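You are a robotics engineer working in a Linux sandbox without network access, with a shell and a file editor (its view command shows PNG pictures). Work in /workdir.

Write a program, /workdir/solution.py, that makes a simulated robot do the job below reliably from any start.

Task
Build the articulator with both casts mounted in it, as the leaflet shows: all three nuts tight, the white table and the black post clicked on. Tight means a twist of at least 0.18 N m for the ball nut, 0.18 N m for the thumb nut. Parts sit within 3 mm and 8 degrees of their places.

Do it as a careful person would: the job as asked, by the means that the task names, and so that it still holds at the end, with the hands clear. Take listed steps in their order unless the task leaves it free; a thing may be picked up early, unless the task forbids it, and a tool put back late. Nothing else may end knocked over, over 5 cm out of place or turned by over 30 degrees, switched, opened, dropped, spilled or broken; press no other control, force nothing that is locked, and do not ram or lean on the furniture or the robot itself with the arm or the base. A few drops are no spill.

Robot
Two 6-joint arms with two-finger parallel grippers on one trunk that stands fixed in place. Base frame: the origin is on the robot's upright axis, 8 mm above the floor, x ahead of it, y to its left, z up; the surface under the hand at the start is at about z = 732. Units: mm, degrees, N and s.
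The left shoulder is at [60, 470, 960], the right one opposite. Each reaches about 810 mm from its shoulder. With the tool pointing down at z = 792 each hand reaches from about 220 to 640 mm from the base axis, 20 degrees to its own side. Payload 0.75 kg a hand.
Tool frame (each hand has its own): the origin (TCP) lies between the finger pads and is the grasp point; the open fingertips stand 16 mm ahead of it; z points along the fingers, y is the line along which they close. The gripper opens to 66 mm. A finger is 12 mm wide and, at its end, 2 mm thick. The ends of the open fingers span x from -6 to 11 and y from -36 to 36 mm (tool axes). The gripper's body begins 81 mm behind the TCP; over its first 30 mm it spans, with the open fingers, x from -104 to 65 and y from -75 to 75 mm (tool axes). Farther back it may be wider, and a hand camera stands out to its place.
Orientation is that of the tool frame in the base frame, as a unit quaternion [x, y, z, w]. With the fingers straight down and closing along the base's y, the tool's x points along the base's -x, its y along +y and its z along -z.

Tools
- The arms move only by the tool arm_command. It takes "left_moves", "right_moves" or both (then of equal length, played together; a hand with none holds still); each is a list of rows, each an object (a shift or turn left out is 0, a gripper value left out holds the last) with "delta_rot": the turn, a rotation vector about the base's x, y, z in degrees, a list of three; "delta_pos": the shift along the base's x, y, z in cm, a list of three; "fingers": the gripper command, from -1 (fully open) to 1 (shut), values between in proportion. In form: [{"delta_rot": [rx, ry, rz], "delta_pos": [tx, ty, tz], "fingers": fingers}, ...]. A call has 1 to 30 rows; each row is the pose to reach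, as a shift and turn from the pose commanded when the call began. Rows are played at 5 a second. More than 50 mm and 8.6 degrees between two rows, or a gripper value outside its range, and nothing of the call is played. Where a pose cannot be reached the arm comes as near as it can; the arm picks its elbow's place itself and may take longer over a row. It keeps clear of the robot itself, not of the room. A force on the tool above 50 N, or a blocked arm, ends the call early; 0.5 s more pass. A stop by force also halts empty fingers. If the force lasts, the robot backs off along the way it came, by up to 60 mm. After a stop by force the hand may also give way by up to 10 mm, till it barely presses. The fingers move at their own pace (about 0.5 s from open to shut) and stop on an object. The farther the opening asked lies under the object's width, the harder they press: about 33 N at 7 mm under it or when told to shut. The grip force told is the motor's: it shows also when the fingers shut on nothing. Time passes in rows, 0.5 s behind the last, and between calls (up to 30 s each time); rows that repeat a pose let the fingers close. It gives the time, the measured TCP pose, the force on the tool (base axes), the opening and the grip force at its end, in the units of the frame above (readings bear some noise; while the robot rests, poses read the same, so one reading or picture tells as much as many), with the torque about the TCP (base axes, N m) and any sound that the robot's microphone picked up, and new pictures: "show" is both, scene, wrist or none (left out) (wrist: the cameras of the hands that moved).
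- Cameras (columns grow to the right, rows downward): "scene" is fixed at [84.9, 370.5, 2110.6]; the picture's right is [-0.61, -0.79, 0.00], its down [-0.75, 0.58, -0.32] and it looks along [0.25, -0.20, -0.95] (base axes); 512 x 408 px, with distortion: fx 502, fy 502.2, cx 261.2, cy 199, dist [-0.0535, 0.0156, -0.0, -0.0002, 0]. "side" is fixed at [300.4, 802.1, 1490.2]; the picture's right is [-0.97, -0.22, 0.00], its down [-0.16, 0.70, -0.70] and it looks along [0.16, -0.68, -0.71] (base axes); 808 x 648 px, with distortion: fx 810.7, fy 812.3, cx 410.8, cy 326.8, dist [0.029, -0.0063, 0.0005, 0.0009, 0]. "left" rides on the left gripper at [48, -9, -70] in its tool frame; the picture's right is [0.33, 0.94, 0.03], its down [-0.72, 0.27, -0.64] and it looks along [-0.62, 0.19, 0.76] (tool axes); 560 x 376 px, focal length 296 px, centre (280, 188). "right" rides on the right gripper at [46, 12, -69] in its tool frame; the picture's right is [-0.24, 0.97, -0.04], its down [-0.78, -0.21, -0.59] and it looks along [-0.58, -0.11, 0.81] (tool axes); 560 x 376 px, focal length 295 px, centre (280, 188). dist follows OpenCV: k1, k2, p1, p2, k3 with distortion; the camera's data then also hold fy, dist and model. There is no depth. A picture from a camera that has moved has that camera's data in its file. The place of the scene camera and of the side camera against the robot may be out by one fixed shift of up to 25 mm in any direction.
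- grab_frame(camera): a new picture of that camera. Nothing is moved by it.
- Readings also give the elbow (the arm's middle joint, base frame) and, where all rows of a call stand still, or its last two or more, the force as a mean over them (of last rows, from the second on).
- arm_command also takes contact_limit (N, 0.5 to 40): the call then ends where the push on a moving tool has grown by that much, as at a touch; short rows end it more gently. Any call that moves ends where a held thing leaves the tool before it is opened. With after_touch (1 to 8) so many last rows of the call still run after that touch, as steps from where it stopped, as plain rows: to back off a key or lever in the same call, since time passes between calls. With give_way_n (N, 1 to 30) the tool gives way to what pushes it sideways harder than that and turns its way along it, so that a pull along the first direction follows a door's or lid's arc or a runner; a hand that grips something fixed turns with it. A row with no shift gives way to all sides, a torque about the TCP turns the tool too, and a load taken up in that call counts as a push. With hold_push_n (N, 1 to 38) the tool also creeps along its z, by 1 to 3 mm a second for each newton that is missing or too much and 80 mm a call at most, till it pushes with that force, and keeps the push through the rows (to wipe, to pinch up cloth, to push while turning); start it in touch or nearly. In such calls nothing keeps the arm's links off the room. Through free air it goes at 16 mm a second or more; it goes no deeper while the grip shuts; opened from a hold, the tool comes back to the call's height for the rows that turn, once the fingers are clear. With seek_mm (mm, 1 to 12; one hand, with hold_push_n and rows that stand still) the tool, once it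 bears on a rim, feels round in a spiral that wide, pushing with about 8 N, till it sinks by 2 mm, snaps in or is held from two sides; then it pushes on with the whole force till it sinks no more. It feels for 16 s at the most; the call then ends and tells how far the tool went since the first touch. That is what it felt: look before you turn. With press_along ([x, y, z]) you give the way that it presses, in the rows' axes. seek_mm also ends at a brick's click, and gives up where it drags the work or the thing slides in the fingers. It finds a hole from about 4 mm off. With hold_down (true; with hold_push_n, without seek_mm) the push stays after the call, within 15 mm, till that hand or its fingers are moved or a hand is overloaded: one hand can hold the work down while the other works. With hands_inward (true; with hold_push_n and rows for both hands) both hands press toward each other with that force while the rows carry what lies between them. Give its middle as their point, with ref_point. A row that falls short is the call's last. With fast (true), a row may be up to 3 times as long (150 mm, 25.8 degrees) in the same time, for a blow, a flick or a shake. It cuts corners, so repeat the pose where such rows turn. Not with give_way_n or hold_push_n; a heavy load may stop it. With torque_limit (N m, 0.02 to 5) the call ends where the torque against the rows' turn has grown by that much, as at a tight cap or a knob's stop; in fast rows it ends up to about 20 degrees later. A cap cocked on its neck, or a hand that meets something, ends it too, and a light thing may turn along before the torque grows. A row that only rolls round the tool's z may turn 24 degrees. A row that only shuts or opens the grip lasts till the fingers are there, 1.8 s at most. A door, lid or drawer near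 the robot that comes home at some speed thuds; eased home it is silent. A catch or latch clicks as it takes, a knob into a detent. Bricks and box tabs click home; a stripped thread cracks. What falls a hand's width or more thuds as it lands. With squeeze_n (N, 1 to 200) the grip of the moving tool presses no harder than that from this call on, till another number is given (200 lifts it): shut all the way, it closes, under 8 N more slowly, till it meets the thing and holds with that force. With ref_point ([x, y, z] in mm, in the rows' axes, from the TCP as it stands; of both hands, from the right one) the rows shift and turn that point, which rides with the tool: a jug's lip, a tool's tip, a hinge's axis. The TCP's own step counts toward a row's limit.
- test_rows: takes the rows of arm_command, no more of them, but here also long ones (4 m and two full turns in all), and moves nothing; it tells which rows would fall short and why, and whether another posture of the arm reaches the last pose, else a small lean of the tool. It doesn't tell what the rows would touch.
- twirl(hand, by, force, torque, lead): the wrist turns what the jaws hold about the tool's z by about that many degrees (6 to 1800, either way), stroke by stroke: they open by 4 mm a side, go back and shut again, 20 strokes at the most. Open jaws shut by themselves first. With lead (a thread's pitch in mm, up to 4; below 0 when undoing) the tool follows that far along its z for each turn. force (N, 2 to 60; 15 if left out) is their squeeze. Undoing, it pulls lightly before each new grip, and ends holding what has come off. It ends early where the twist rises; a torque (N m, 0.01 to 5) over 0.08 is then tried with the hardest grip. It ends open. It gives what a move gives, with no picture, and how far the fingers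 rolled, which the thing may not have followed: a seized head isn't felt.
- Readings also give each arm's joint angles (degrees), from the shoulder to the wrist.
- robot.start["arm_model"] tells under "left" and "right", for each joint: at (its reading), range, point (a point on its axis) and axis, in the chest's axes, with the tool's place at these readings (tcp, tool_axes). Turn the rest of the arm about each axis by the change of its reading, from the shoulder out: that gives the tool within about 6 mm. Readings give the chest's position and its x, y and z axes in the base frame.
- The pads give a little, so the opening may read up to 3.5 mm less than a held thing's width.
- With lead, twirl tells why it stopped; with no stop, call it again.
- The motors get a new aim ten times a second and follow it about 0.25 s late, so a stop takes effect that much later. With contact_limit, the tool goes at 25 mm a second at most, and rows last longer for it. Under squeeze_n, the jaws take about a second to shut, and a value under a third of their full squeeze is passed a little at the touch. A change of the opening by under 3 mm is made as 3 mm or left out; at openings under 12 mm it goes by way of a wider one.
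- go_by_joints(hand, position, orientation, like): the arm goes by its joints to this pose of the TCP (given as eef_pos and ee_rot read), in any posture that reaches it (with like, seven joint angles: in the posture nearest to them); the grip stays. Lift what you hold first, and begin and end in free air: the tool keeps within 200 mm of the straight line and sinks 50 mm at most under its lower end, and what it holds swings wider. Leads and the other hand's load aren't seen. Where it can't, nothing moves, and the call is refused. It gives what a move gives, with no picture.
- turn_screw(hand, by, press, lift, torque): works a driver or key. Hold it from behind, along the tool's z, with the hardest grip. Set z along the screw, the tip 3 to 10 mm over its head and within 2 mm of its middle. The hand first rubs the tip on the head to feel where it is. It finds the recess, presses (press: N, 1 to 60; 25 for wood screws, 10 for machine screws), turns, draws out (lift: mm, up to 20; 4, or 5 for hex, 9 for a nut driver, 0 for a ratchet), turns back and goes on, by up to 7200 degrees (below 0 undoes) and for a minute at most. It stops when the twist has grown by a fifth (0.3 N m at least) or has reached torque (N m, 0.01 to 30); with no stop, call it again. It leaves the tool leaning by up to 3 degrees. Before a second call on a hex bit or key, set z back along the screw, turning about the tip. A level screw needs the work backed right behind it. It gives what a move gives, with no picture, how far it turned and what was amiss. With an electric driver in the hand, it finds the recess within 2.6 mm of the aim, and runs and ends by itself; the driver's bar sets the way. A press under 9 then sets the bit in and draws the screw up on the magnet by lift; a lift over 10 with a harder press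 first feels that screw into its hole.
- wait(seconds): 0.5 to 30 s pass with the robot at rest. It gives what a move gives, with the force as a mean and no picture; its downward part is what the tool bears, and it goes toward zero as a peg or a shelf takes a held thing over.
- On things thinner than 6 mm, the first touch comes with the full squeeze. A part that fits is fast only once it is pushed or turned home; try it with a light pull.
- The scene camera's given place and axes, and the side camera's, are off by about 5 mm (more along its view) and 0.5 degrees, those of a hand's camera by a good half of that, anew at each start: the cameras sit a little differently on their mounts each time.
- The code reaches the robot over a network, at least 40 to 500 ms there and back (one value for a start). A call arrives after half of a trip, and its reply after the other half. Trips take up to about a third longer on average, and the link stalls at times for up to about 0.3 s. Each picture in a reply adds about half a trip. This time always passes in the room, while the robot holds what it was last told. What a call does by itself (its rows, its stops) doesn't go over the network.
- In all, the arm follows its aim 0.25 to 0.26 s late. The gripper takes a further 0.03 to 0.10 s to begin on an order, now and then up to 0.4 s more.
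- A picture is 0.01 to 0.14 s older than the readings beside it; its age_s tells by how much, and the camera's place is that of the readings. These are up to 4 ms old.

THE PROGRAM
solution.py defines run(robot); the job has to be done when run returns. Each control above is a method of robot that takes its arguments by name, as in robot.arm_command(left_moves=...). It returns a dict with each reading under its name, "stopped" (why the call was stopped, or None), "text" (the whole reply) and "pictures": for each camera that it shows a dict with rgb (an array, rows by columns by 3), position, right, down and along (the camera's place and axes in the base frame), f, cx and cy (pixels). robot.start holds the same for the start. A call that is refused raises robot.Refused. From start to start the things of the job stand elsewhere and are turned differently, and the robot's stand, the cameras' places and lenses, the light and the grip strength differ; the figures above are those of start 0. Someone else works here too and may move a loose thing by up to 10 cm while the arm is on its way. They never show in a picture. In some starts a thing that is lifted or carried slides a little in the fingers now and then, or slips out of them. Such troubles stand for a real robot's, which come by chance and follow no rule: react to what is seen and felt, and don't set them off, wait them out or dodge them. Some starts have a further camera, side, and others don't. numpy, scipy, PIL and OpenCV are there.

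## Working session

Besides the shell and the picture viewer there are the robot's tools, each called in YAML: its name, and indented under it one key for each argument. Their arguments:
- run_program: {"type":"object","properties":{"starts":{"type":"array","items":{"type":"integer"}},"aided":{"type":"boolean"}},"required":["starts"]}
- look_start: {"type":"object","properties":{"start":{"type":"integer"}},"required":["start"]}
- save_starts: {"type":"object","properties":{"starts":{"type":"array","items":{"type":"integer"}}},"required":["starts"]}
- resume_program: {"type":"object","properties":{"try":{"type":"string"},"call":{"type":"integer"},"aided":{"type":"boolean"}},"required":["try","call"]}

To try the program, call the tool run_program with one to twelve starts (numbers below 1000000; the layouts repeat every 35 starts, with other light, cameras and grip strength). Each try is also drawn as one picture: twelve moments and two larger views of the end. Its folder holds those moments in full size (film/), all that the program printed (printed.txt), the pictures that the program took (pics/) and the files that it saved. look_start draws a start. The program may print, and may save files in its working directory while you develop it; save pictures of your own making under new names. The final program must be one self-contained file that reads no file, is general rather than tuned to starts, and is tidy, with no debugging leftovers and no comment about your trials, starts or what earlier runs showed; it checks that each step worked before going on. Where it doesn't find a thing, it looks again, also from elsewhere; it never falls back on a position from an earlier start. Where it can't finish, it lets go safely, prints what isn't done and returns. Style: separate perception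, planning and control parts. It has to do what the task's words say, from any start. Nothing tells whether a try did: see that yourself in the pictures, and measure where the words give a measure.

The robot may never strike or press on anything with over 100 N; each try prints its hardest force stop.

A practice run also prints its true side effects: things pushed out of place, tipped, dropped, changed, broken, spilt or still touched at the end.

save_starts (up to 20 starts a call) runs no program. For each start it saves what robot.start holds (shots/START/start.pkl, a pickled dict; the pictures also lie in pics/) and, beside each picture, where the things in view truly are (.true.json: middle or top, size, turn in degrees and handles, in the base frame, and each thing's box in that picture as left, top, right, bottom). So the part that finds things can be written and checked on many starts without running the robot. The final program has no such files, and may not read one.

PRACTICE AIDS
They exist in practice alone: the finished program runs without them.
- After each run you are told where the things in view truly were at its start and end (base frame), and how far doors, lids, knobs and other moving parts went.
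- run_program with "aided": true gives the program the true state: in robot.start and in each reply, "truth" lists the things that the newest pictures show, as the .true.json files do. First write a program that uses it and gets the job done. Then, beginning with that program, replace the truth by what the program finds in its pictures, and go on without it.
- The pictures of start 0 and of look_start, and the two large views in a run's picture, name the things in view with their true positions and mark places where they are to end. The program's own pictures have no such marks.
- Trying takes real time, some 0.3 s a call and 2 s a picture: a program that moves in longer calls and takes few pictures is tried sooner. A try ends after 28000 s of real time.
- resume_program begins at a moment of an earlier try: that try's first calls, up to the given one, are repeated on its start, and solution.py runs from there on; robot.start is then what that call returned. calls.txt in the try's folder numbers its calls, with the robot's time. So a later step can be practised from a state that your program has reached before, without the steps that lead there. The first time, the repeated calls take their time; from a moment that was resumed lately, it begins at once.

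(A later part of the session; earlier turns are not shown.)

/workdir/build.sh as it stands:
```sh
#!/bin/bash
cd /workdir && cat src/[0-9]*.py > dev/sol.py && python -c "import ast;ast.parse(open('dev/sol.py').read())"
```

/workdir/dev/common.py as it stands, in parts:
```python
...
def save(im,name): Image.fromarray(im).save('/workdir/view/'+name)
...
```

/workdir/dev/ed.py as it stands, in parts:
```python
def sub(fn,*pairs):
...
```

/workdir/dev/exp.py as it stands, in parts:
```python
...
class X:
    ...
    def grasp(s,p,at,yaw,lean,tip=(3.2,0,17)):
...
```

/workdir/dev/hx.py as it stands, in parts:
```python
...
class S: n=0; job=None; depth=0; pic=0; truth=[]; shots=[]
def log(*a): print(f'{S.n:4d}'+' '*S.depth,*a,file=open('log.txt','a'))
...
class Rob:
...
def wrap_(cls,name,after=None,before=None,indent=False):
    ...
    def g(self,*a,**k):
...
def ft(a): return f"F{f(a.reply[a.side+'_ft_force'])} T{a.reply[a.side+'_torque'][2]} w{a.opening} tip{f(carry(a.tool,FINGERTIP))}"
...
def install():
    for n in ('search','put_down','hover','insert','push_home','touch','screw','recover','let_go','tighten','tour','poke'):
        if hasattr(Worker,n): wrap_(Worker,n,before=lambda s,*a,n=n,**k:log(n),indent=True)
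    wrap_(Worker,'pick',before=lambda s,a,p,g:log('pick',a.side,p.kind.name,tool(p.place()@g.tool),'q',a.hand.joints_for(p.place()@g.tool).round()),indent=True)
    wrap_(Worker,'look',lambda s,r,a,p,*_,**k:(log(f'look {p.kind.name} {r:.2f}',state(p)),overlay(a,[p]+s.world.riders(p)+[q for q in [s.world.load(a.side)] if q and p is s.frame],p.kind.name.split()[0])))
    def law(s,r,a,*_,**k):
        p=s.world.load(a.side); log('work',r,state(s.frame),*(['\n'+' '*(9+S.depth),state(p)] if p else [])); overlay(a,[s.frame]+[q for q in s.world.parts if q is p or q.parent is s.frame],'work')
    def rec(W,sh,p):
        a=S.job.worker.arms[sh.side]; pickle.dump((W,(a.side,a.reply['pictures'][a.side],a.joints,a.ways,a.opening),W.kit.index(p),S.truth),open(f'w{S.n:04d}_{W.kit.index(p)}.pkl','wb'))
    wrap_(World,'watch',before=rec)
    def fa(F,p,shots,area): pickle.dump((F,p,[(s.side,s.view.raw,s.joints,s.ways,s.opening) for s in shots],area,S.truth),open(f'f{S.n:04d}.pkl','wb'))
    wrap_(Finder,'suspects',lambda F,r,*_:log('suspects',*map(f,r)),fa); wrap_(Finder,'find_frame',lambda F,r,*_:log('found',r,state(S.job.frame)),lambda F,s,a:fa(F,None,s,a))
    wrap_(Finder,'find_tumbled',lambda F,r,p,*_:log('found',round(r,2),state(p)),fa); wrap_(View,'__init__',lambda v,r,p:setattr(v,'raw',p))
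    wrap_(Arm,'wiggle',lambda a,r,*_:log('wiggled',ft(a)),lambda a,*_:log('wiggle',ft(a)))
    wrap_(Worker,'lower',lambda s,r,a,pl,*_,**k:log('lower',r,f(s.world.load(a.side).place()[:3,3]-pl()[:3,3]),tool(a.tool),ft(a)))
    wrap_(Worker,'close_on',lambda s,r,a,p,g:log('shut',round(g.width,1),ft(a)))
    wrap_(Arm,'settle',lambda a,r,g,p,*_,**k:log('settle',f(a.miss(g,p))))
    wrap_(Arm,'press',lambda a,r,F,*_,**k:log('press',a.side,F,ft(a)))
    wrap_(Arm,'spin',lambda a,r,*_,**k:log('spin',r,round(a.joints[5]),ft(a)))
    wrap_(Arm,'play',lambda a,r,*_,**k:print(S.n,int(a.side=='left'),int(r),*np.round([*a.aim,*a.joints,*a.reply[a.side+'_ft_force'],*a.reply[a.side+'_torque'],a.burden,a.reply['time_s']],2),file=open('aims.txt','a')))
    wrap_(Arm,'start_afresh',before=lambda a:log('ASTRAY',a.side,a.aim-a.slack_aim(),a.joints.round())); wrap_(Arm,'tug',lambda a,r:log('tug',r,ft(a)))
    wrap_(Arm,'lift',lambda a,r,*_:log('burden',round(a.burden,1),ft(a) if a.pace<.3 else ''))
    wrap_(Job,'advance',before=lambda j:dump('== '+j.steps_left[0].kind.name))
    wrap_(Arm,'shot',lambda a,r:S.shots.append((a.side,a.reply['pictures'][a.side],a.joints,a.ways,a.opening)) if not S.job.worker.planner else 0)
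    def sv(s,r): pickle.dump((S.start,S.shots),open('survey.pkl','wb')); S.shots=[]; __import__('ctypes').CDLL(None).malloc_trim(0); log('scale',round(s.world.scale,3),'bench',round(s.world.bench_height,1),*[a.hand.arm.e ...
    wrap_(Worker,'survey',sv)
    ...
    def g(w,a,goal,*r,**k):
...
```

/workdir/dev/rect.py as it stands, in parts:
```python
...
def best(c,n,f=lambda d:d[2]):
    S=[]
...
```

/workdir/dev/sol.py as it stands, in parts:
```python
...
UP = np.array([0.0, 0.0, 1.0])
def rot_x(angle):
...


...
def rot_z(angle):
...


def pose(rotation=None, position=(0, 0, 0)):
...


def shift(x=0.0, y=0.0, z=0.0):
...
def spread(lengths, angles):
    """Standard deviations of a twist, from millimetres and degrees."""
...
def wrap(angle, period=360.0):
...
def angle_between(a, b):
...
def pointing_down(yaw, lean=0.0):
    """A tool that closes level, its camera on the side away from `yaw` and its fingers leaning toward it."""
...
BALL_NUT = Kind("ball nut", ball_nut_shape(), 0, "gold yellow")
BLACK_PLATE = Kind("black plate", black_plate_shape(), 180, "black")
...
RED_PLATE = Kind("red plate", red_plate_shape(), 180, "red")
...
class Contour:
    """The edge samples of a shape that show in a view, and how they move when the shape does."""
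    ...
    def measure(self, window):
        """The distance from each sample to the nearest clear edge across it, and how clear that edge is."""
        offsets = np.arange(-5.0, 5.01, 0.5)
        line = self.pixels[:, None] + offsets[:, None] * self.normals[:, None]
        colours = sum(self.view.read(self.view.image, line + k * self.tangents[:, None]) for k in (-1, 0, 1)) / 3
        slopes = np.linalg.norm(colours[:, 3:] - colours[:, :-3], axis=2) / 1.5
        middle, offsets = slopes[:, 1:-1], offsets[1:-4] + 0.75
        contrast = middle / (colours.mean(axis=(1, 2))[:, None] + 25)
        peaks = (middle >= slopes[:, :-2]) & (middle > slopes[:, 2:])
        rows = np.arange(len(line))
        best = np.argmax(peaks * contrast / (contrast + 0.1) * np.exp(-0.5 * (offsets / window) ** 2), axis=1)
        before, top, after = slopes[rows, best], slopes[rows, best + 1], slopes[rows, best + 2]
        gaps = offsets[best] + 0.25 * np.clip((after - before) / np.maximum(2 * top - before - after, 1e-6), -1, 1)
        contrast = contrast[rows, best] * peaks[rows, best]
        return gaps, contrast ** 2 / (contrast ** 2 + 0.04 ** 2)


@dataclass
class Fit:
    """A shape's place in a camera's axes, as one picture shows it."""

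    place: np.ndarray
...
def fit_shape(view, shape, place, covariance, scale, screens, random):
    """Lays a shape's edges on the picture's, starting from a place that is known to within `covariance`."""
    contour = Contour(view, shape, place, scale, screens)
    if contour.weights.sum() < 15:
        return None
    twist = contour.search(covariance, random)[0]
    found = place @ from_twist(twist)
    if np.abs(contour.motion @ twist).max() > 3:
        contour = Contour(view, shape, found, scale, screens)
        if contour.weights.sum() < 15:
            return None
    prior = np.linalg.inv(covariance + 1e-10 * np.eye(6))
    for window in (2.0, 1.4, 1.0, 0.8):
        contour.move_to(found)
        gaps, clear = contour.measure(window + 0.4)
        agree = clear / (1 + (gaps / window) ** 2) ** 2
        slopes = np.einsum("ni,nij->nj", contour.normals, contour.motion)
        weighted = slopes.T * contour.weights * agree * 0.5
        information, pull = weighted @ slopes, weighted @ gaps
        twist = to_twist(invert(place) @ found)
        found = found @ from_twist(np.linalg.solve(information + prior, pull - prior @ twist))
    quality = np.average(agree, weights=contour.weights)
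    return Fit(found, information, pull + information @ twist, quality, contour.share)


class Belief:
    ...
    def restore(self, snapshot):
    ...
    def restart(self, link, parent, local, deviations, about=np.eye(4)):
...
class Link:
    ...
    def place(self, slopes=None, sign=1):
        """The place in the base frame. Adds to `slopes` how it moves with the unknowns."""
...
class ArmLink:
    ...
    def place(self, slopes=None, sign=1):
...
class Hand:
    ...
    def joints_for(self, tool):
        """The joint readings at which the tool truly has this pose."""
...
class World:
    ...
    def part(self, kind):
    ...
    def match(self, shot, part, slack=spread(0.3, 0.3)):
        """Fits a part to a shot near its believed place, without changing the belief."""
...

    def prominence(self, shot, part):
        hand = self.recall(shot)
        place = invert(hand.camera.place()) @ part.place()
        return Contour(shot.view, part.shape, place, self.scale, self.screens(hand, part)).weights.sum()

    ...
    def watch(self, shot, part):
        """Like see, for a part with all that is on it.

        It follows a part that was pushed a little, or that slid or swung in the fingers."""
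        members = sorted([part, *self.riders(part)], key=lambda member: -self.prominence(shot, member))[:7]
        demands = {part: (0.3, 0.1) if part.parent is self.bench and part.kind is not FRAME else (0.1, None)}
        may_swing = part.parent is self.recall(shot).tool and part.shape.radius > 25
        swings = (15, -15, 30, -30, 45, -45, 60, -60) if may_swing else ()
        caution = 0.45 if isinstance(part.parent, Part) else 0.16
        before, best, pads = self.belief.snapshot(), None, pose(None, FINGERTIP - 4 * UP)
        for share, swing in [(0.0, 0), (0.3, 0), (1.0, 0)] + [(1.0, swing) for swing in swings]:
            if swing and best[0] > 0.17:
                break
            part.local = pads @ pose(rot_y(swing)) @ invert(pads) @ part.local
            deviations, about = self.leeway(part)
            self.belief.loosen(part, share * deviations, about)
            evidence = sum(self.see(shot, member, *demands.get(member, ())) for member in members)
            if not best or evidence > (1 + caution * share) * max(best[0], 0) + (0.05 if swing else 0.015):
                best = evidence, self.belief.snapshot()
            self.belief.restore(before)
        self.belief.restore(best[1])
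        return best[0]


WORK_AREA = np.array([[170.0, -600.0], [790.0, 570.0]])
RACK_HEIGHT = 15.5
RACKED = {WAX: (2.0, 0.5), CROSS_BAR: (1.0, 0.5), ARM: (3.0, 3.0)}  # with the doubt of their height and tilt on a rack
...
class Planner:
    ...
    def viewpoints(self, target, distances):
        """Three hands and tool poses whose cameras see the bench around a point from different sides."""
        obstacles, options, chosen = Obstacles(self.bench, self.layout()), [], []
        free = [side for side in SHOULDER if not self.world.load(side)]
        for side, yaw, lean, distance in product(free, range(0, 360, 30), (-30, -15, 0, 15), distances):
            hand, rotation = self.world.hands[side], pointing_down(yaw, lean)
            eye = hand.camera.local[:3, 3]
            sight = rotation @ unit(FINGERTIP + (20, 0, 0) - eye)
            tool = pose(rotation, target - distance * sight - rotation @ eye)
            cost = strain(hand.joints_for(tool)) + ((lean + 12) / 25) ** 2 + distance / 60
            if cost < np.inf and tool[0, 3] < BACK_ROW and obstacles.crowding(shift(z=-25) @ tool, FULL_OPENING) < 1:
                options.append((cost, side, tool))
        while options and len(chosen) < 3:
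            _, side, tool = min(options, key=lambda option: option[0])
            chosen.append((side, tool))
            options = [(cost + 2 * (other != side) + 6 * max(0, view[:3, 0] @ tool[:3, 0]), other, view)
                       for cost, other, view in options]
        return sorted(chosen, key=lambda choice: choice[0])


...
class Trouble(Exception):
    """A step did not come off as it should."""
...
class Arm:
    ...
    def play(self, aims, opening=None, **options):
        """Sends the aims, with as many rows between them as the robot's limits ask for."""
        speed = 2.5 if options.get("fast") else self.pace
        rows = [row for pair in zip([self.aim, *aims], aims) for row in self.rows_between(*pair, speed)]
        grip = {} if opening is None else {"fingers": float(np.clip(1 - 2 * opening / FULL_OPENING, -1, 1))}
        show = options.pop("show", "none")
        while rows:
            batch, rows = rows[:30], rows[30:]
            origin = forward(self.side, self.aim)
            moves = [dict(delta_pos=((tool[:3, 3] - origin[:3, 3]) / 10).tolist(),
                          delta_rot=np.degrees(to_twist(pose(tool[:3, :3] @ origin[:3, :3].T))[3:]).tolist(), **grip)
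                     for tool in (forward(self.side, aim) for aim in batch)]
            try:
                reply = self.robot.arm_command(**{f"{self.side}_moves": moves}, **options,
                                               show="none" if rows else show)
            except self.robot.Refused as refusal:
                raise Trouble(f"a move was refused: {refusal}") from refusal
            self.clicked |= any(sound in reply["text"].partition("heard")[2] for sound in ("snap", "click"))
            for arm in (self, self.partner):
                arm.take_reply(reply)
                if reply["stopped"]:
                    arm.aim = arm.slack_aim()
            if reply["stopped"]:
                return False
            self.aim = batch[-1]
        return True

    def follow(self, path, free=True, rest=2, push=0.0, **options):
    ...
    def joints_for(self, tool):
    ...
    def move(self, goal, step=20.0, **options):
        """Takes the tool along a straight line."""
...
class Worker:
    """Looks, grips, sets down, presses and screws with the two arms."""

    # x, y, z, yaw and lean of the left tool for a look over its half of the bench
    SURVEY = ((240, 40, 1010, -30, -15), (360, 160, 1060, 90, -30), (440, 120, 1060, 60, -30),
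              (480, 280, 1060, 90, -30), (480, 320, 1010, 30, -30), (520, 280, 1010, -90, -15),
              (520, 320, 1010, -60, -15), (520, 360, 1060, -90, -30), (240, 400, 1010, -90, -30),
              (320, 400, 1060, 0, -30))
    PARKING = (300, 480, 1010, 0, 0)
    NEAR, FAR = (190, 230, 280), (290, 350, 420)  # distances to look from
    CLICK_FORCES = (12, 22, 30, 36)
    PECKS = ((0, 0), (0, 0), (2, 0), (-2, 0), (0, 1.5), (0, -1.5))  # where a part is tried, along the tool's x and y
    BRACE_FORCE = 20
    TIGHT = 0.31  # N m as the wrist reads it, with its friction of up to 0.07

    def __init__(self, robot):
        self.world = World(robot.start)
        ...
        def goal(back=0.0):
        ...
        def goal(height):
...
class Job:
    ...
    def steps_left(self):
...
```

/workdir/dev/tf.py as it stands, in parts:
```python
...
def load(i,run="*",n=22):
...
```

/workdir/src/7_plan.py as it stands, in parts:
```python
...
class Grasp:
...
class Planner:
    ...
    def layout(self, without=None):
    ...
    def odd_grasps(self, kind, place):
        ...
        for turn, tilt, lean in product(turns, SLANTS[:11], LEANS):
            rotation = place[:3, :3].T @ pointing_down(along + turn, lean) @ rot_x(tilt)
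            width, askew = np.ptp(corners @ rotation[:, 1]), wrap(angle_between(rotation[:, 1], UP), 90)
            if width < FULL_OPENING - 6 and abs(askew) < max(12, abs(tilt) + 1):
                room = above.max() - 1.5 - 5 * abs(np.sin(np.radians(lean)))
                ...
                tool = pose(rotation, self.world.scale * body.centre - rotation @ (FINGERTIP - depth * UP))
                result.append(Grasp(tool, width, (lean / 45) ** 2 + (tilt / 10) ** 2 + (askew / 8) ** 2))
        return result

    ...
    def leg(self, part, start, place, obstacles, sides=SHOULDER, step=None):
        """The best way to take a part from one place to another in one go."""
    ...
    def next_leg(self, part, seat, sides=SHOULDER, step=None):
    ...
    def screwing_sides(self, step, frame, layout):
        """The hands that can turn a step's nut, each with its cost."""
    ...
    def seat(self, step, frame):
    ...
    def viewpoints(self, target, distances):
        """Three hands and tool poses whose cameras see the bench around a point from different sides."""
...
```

```bash
cd /workdir && cat dev/ed.py && cd dev && python - <<'E'
from ed import *
sub('3_fit',('''        return gaps, contrast ** 2 / (contrast ** 2 + 0.04 ** 2)
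''','''        return gaps, contrast ** 2 / (contrast ** 2 + 0.04 ** 2)

    def agreement(self, window):
        """The distances to the picture's edges, and how well each sample lies on one."""
        gaps, clear = self.measure(window + 0.4)
        return gaps, clear / (1 + (gaps / window) ** 2) ** 2
'''),('''        gaps, clear = contour.measure(window + 0.4)
        agree = clear / (1 + (gaps / window) ** 2) ** 2
''','''        gaps, agree = contour.agreement(window)
'''))
sub('5_world',('''    def prominence(self, shot, part):''','''    def correct_turn(self, shots, part):
        """Checks how a plate is turned, which only the small things on its face show. Tells if the belief was wrong."""
        yaws = np.arange(0, 180, 4.5)
        scores, weight = np.zeros(len(yaws)), 0.0
        for shot in shots if part.kind in (BLACK_PLATE, RED_PLATE) else ():
            fit = self.match(shot, part)
            if fit and fit.share > 0.5:
                screens = self.screens(self.hands[shot.side], part)
                contours = [Contour(shot.view, part.shape, fit.place @ pose(rot_z(yaw)), self.scale, screens)
                            for yaw in yaws]
                scores += [contour.weights @ (contour.agreement(1.2)[1] - 0.5) for contour in contours]
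                weight += contours[0].weights.sum()
        yaw = yaws[scores.argmax()]
        wrong = abs(wrap(yaw, 180)) > 10 and scores.max() > scores[0] + 0.015 * weight
        if wrong:
            self.belief.restart(part, part.parent, part.local @ pose(rot_z(yaw)), spread(0.3, (0.3, 0.3, 3.0)))
        return wrong

    def prominence(self, shot, part):'''))
sub('6_find',('''        belief.restore(best[1])
        return best[0] * (best[1] is not before)
''','''        belief.restore(best[1])
        if best[1] is before:
            return 0.0
        world.correct_turn(shots, part)
        return best[0]
'''))
sub('9_skills',('''                return False
            arm.move(goal(18), 12, show="wrist")''','''                return False
            if self.world.correct_turn([arm.shot()], part):
                raise Trouble(f"the {part.kind.name} is turned otherwise than it seemed")
            arm.move(goal(18), 12, show="wrist")'''),
('NEAR, FAR = (190, 230, 280), (290, 350, 420)','NEAR, FAR = (190, 230, 280, 340, 410), (290, 350, 420)'))
sub('7_plan',('(-30, -15, 0, 15), distances','(-30, -15, 0, 15, 30), distances'))
E
cd .. && ./build.sh; N=$(grep "DUMP == black post" runs/043_start147/log.txt | head -1 | awk '{print $1}'); ./lg 3_start147 $N $((N+50)) | head -50; grep -n "found" runs/043_start147/log.txt | head -2; cat dev/tp.py
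```

```text
def sub(fn,*pairs):
    fn='/workdir/src/'+fn if '/' not in fn else fn
    s=open(fn).read()
    for a,b in pairs:
        assert s.count(a)==1,(fn,a,s.count(a)); s=s.replace(a,b)
    open(fn,'w').write(s)
def between(fn,a,b,new):
    fn='/workdir/src/'+fn; s=open(fn).read(); i=s.index(a); j=s.index(b,i+1) if b else len(s); open(fn,'w').write(s[:i]+new+s[j:])

def line(fn,*pairs):
    """replaces the line (and as many following ones as the key has trailing '+') that starts with a key"""
    fn='/workdir/src/'+fn; L=open(fn).read().split('\n')
    for key,new in pairs:
        n=len(key)-len(key.rstrip('@')); key=key.rstrip('@')
        I=[i for i,l in enumerate(L) if l.strip().startswith(key)]; assert len(I)==1,(fn,key,I)
        i=I[0]; ind=L[i][:len(L[i])-len(L[i].lstrip())]
        L[i:i+1+n]=[(ind+x if not x.startswith('<') else x[1:]) if x else '' for x in new.split('\n')]
    open(fn,'w').write('\n'.join(L))
 562 look frame 0.73 bel (322 -110 787.4) y92 t0 | d (4 -4 -0.4) y91 t0
 562 look thumb nut 0.32 bel (319.8 -110.5 866.9) y92 t0.1 | d (4.2 -4.5 0.1) y-89 t0 inframe (-0.9 0.1 120) loc (-0.4 0.3 119.1)
 562 DUMP == black post t 1463.2 real 2239
 562 pick left black post lean 50 tilt 12 q [ -41. 35. 131. 122. 38. -154.]
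 564 look black post 0.52 bel (448.2 286.5 743.7) y-83 t91 | d (6.8 -5.5 -0.7) y160 t91
 565 look black post 0.39 bel (448.2 286.5 743.5) y-86 t91 | d (6.8 -5.5 -0.5) y160 t91
 565 settle (0.3 -0.5 1.4)
 569 settle (0.8 -2.8 2.2)
 570 TROUBLE the fingers did not close on the black post
 570 recover
 575 DUMP == black post t 1500.5 real 2272
 575 pick left black post lean 50 tilt 12 q [ -41. 35. 132. 122. 38. -154.]
 576 look black post 0.60 bel (448.5 292.6 743.5) y-76 t90.9 | d (7.5 -4.6 -0.5) y84 t90
 577 look black post 0.41 bel (447.9 292.7 743.5) y-80 t90.7 | d (8.1 -4.7 -0.5) y84 t90
 577 settle (1.4 1.6 -1)
 581 settle (1.2 -2.3 2)
 582 TROUBLE the fingers did not close on the black post
 582 recover
 587 DUMP == black post t 1531.5 real 2303
 587 search
 592 suspects (455.1 298.1 6)
 596 found 1.35 bel (448.6 297.8 742.8) y-81 t90.1 | d (7.4 -4.8 0.2) y99 t90
 596 pick left black post lean 49 tilt 0 q [ -40. 34. 131. 115. 36. -165.]
 598 look black post 0.52 bel (448.6 297.8 743.6) y-76 t90.4 | d (7.4 -4.8 -0.6) y99 t90
 599 look black post 0.54 bel (447.9 297.5 743.6) y-75 t90.4 | d (8.1 -4.5 -0.6) y99 t90
 600 settle (-0.1 0.8 0.5)
 604 settle (0.9 -0.7 0.5)
 605 shut 13.3 F(3.9 -1.5 -1.6) T08 w12.2 tip(450.4 297.9 742.9)
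 606 burden 0 
 606 look black post 0.31 bel (448.6 296.9 774.3) y-66 t90.9 | d (7.4 -4.9 -1.3) y99 t91
 606 put_down
 608 look black post 0.35 bel (431.4 -0.2 787.9) y-105 t0.1 | d (4.6 -4.8 -2.9) y162 t0
 609 look black post 0.33 bel (431.5 0.4 764.3) y-105 t0.1 | d (4.5 -4.4 -3.3) y162 t0
 610 settle (-0.3 0.2 -0.1)
 611 lower True (1.6 -2.6 2.2) lean -42 tilt -1 F(-10.9 8.7 8.1) T-0.12 w12.2 tip(433.5 -3.4 751)
 611 let_go
3:  29 found 1.11 bel (448.9 286.1 743.1) y-94 t90.5 | true-bel (6.1 -5.1 -0.1) y160 t91
293: 383   found 1.1 bel (473.3 -321.7 755.9) y95 t0.1 | true-bel (2.7 -4.3 -0.9) y95 t0
from tf import *
def desc(leg,p):
    T=p.place()@leg.grasp.tool; tl=np.degrees(np.arcsin(T[2,1])); ln=np.degrees(np.arctan2(-T[2,0],-T[2,2]))
    return f"{leg.side[0]}{ln:.0f}"+(f"t{tl:.0f}" if abs(tl)>1 else '')+(f"({leg.cost:.0f})" if leg.cost>6 else '')
for i in map(int,sys.argv[1:]):
    W,B=fake(i); P=Planner(W,B); F=W.part(FRAME); t=time.time(); site=P.site(); t1=time.time()-t; o=[]; im=mapim(W,B)
    def bring(p,seat,sides=SHOULDER,step=None):
        s=[]
        for k in range(4):
            leg,c=P.next_leg(p,seat,sides,step)
            if not leg.side: s.append('FAIL'); break
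            s.append(desc(leg,p)+(f'd{np.linalg.norm(P.drag(leg.side,p.place())[:3,3]):.0f}' if p is F else '')); p.local=invert(W.bench.place())@leg.place@leg.twin
            if leg.place is seat: break
        p.local=invert(W.bench.place())@seat; o.append(p.kind.name.split()[-1][:3].replace('cas',p.kind.name[:3]).replace('pla',p.kind.name[:3])+':'+'>'.join(s).replace('-0','0'))
    if site is not None: bring(F,site)
    for p,leg in P.clearings(): o.append('CLEAR '+p.kind.name+':'+desc(leg,p)); p.local=invert(W.bench.place())@leg.place@leg.twin
    for st in STEPS:
        p=nearest([p for p in W.parts if p.kind is st.kind and p.parent is W.bench],P.seat(st,F.place()))
        bring(p,P.seat(st,F.place()),P.screwing_sides(st,F.place(),P.layout()) if st.fastening=='screw' else SHOULDER,st); W.belief.hand_over(p,F)
    print(i,f'{t1:.0f}s {time.time()-t-t1:.0f}s',F.place()[:2,3].round(),round(heading(F.place()[:3,0])),*o,flush=True); np.save(f'/tmp/im{i}',im)Traceback (most recent call last):
  File "<stdin>", line 2, in <module>
  File "/workdir/dev/ed.py", line 3, in sub
    s=open(fn).read()
      ~~~~^^^^
FileNotFoundError: [Errno 2] No such file or directory: '/workdir/src/3_fit'
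```

```bash
cd /workdir/dev && python - <<'E'
from ed import *
sub('3_fit.py',('''        return gaps, contrast ** 2 / (contrast ** 2 + 0.04 ** 2)
''','''        return gaps, contrast ** 2 / (contrast ** 2 + 0.04 ** 2)

    def agreement(self, window):
        """The distances to the picture's edges, and how well each sample lies on one."""
        gaps, clear = self.measure(window + 0.4)
        return gaps, clear / (1 + (gaps / window) ** 2) ** 2
'''),('''        gaps, clear = contour.measure(window + 0.4)
        agree = clear / (1 + (gaps / window) ** 2) ** 2
''','''        gaps, agree = contour.agreement(window)
'''))
sub('5_world.py',('''    def prominence(self, shot, part):''','''    def correct_turn(self, shots, part):
        """Checks how a plate is turned, which only the small things on its face show. Tells if the belief was wrong."""
        yaws = np.arange(0, 180, 4.5)
        scores, weight = np.zeros(len(yaws)), 0.0
        for shot in shots if part.kind in (BLACK_PLATE, RED_PLATE) else ():
            fit = self.match(shot, part)
            if fit and fit.share > 0.5:
                screens = self.screens(self.hands[shot.side], part)
                contours = [Contour(shot.view, part.shape, fit.place @ pose(rot_z(yaw)), self.scale, screens)
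                            for yaw in yaws]
                scores += [contour.weights @ (contour.agreement(1.2)[1] - 0.5) for contour in contours]
                weight += contours[0].weights.sum()
        yaw = yaws[scores.argmax()]
        wrong = abs(wrap(yaw, 180)) > 10 and scores.max() > scores[0] + 0.015 * weight
        if wrong:
            self.belief.restart(part, part.parent, part.local @ pose(rot_z(yaw)), spread(0.3, (0.3, 0.3, 3.0)))
        return wrong

    def prominence(self, shot, part):'''))
sub('6_find.py',('''        belief.restore(best[1])
        return best[0] * (best[1] is not before)
''','''        belief.restore(best[1])
        if best[1] is before:
            return 0.0
        world.correct_turn(shots, part)
        return best[0]
'''))
sub('9_skills.py',('''                return False
            arm.move(goal(18), 12, show="wrist")''','''                return False
            if self.world.correct_turn([arm.shot()], part):
                raise Trouble(f"the {part.kind.name} is turned otherwise than it seemed")
            arm.move(goal(18), 12, show="wrist")'''),
('NEAR, FAR = (190, 230, 280), (290, 350, 420)','NEAR, FAR = (190, 230, 280, 340, 410), (290, 350, 420)'))
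sub('7_plan.py',('(-30, -15, 0, 15), distances','(-30, -15, 0, 15, 30), distances'))
E
cd .. && ./build.sh; sed -n '565,573p' runs/043_start147/calls.txt | cut -c1-260; for d in runs/04[0-3]_start*; do [ -f $d/log.txt ] && grep -A7 "pick .* black post" $d/log.txt | grep "pick\|settle\|shut\|TROUBLE" | head -4 | sed 's/  */ /g; s/ F(.*) T[^ ]*//; s/q \[.*//; s/black post//' | tr '\n' ' ' && echo; done; python - <<'E'
from PIL import Image
a=[Image.open(f'/workdir/runs/043_start147/o{n}_black.jpg').resize((560,376)) for n in ('0565','0577','0599')]
o=Image.new('RGB',(1680,376)); [o.paste(x,(560*i,0)) for i,x in enumerate(a)]; o.save('/workdir/view/a.png')
E
```

```text
565 1486.5 s arm_command
566 1488.6 s arm_command
567 1489.8 s arm_command
568 1491.1 s arm_command
569 1492.5 s arm_command
570 1493.8 s arm_command
571 1494.9 s arm_command
572 1496.2 s arm_command
573 1497.2 s arm_command

 640 pick left  lean 8 tilt 0   643 settle (-1.0 0.0 -2.3)  645 settle (0.5 -0.6 1.6)  646 shut 30.5 w29.9 tip(257.6 41.6 752.0) 
 650 pick left  lean 30 tilt 0   655 settle (-0.6 0.4 0.0)  656 settle (-0.3 0.7 -0.6)  657 shut 28.6 w28.1 tip(229.8 235.2 737.0) 

 607 pick left  lean 45 tilt -4   610 settle (-0.6 1.1 -1.3)  612 settle (-0.3 0.5 0.4)  613 shut 14.0 w11.5 tip(454.9 197.9 746.5) 


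 577 pick right  lean 45 tilt 0   580 settle (1.5 1.2 2.0)  582 settle (0.2 -0.1 -0.4)  583 shut 12.7 w11.8 tip(367.4 -118.0 754.6) 
 672 pick right  lean 38 tilt 0   674 settle (-0.5 -0.0 0.0)  675 settle (0.8 0.1 0.5)  676 shut 12.8 w12.3 tip(622.3 -63.0 738.1) 
 576 pick left  lean 22 tilt 0   578 settle (0.9 0.6 1.5)  579 settle (0.4 0.4 0.6)  580 shut 28.5 w28.1 tip(588.5 102.5 752.8) 
 550 pick left  lean 46 tilt -10   553 settle (-1.2 -0.4 -1.8)  557 settle (-1.9 2.5 1.0)  558 shut 17.4 w12.5 tip(379.8 335.7 740.2) 
 656 pick left  lean 0 tilt 0   661 settle (-0.9 -0.7 -0.3)  662 settle (-0.0 0.7 0.1)  663 shut 12.5 w12.1 tip(329.8 282.5 750.9) 
 604 pick left  lean 15 tilt 0   607 settle (-0.9 1.9 -2.8)  611 settle (-0.1 -0.7 1.4)  612 shut 30.5 w30.0 tip(566.1 118.5 747.5) 
 533 pick right  lean 49 tilt -7   537 settle (-1.4 2.0 0.2)  538 settle (0.0 -0.1 0.6)  539 shut 16.3 w12.2 tip(211.7 -13.2 741.6) 
 591 pick left  lean 15 tilt -0   593 settle (0.0 -0.5 0.6)  595 settle (0.0 0.2 -0.2)  596 shut 30.5 w30.3 tip(296.0 277.8 742.6) 
 701 pick left  lean 45 tilt 0   704 settle (0.8 0.0 0.6)  708 settle (0.3 -0.2 1.3)  709 shut 12.9 w12.1 tip(493.7 301.9 743.0) 
 576 pick right  lean 15 tilt 0   579 settle (1.5 0.3 1.0)  583 settle (-0.7 -0.4 -0.8)  584 shut 28.5 w28.1 tip(569.6 -110.4 743.8) 


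 537 pick left  lean 49 tilt -0   539 settle (1.0 -1.3 0.1)  541 settle (-0.5 -0.2 -1.0)  542 shut 13.0 w12.0 tip(586.5 127.5 737.0) 
 562 pick left  lean 50 tilt 12   565 settle (0.3 -0.5 1.4)  569 settle (0.8 -2.8 2.2)  570 TROUBLE the fingers did not close on the  
 556 pick right  lean -23 tilt 13   559 settle (-0.4 -0.9 -3.0)  563 settle (2.2 -3.3 3.7)  564 shut 32.2 w30.8 tip(488.6 -19.1 748.3) 
 543 pick right  lean -0 tilt 0   545 settle (-0.9 -1.2 -0.9)  546 settle (0.3 -0.3 0.3)  547 shut 30.0 w29.5 tip(516.0 -165.7 739.0) 
```

View /workdir/view/a.png

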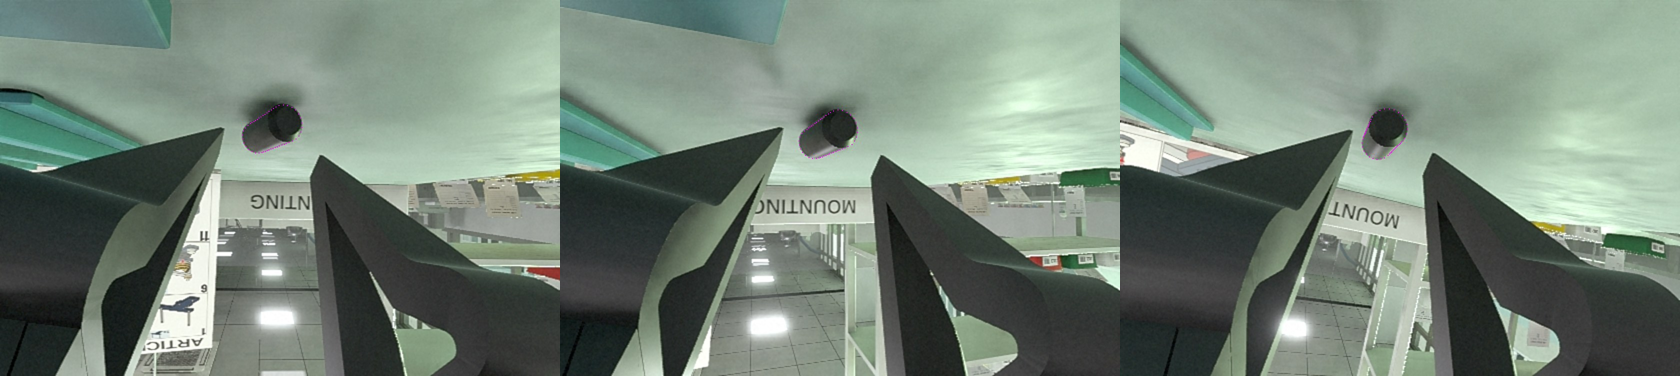

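```bash
cd /workdir/dev && python - <<'E'
from ed import *
sub('7_plan.py',('''            rotation = place[:3, :3].T @ pointing_down(along + turn, lean) @ rot_x(tilt)
            width, askew = np.ptp(corners @ rotation[:, 1]), wrap(angle_between(rotation[:, 1], UP), 90)
''','''            level = place[:3, :3].T @ pointing_down(along + turn, lean)
            rotation = level @ rot_x(tilt)
            width, askew = np.ptp(corners @ rotation[:, 1]), wrap(angle_between(rotation[:, 1], UP), 90)
            give = max(0.0, width - np.ptp(corners @ level[:, 1])) / 2  # a part taken askew turns as the fingers shut
'''),('''Grasp(tool, width, (lean / 45) ** 2 + (tilt / 10) ** 2 + (askew / 8) ** 2))''','''Grasp(tool, width - give, (lean / 45) ** 2 + (tilt / 10) ** 2 + (askew / 8) ** 2 + give))'''))
sub('/workdir/dev/hx.py',("""    wrap_(Worker,'close_on',lambda s,r,a,p,g:log('shut',round(g.width,1),ft(a)))""","""    wrap_(Worker,'close_on',before=lambda s,a,p,g:setattr(S,'gw',g.width)); wrap_(Arm,'grip',lambda a,r,o,**k:log('shut',round(S.gw,1),ft(a)) if o==0 and k else 0)"""))
E
cd .. && ./build.sh && cd dev && cat > far.py <<'E'
# a part moved to far spots: viewpoints and legs
from tf import *
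j=pickle.load(open('/workdir/runs/043_start150/s231.pkl','rb')); W=j.world; P=j.worker.planner; st=j.steps_left[0]
p=[q for q in W.kit if q.kind is BALL_NUT and q not in j.mounted][0]
for xy in [(718,205),(740,250),(760,350),(690,190),(700,-300),(200,0),(190,450),(400,-590),(620,0)]:
    p.local=shift(*xy); t=time.time(); v=P.viewpoints(p.place()[:3,3],Worker.NEAR); t=time.time()-t
    sides=P.screwing_sides(st,j.frame.place(),P.layout(p)); leg,c=P.next_leg(p,j.seat(st),sides,st)
    print(xy,round(t,1),[(s[0],T[:3,3].round()) for s,T in v],leg.side,round(c,1),leg.side and W.hands[leg.side].joints_for(p.place()@leg.grasp.tool))
E
OPENBLAS_NUM_THREADS=1 python far.py; OPENBLAS_NUM_THREADS=1 python tf.py 145 2>&1 | cut -c1-300
```

```text
(718, 205) 0.1 [('l', array([ 578.,  238., 1034.])), ('l', array([560., 173., 940.])), ('l', array([578., 364., 988.]))] left 17.6 [-22.7  66.4  43.5   8.   34.9 -13.9]
(740, 250) 0.1 [('l', array([582., 218., 940.])), ('l', array([587., 301., 940.])), ('l', array([582., 218., 940.]))] left 18.6 [-14.   64.9  49.9 -28.9  25.6  37.1]
(760, 350) 0.1 [('l', array([553., 308., 988.])), ('l', array([560., 418., 988.])), ('l', array([553., 308., 988.]))] left 17.7 [-7.8 66.5 43.3 -8.9 34.7 12.1]
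(690, 190) 0.1 [('l', array([585., 213., 974.])), ('l', array([ 584.,  232., 1047.])), ('l', array([574., 166., 898.]))] left 16.0 [-25.2  60.9  54.7  13.1  29.7 -20.8]
(700, -300) 0.1 [('r', array([ 585., -260.,  968.])), ('r', array([ 579., -407., 1026.])), ('r', array([ 574., -181.,  931.]))] right 15.6 [  9.6  61.7  51.   24.   45.9 131.5]
(200, 0) 0.3 [('r', array([221.,  15., 848.])), ('r', array([219., -22., 888.])), ('r', array([170., -35., 934.]))] left 191.3 [-69.7  44.1  80.6 -10.3  60.4 115.2]
(190, 450) 0.1 [('l', array([216., 438., 846.])), ('l', array([214., 378., 923.])), ('l', array([166., 376., 922.]))] left 66.2 [ -5.1  29.2 134.3  -3.9  65.  167.4]
(400, -590) 0.2 [('r', array([ 421., -575.,  848.])), ('r', array([ 376., -580.,  848.])), ('r', array([ 403., -616.,  848.]))] right 14.2 [ -27.3   27.1  116.7   22.    42.8 -118.9]
(620, 0) 0.1 [('l', array([583.,  39., 835.])), ('r', array([587., -37., 839.])), ('r', array([578., -42., 833.]))] left 22.2 [-42.   67.8  46.2  27.3  22.2 -34.9]
145 57 1.015 ['[ 0.9  0.1 -0.7]'] [0 0 0 0 0 0 0 0 0 0 0 0 0 0 0 0 0]
```

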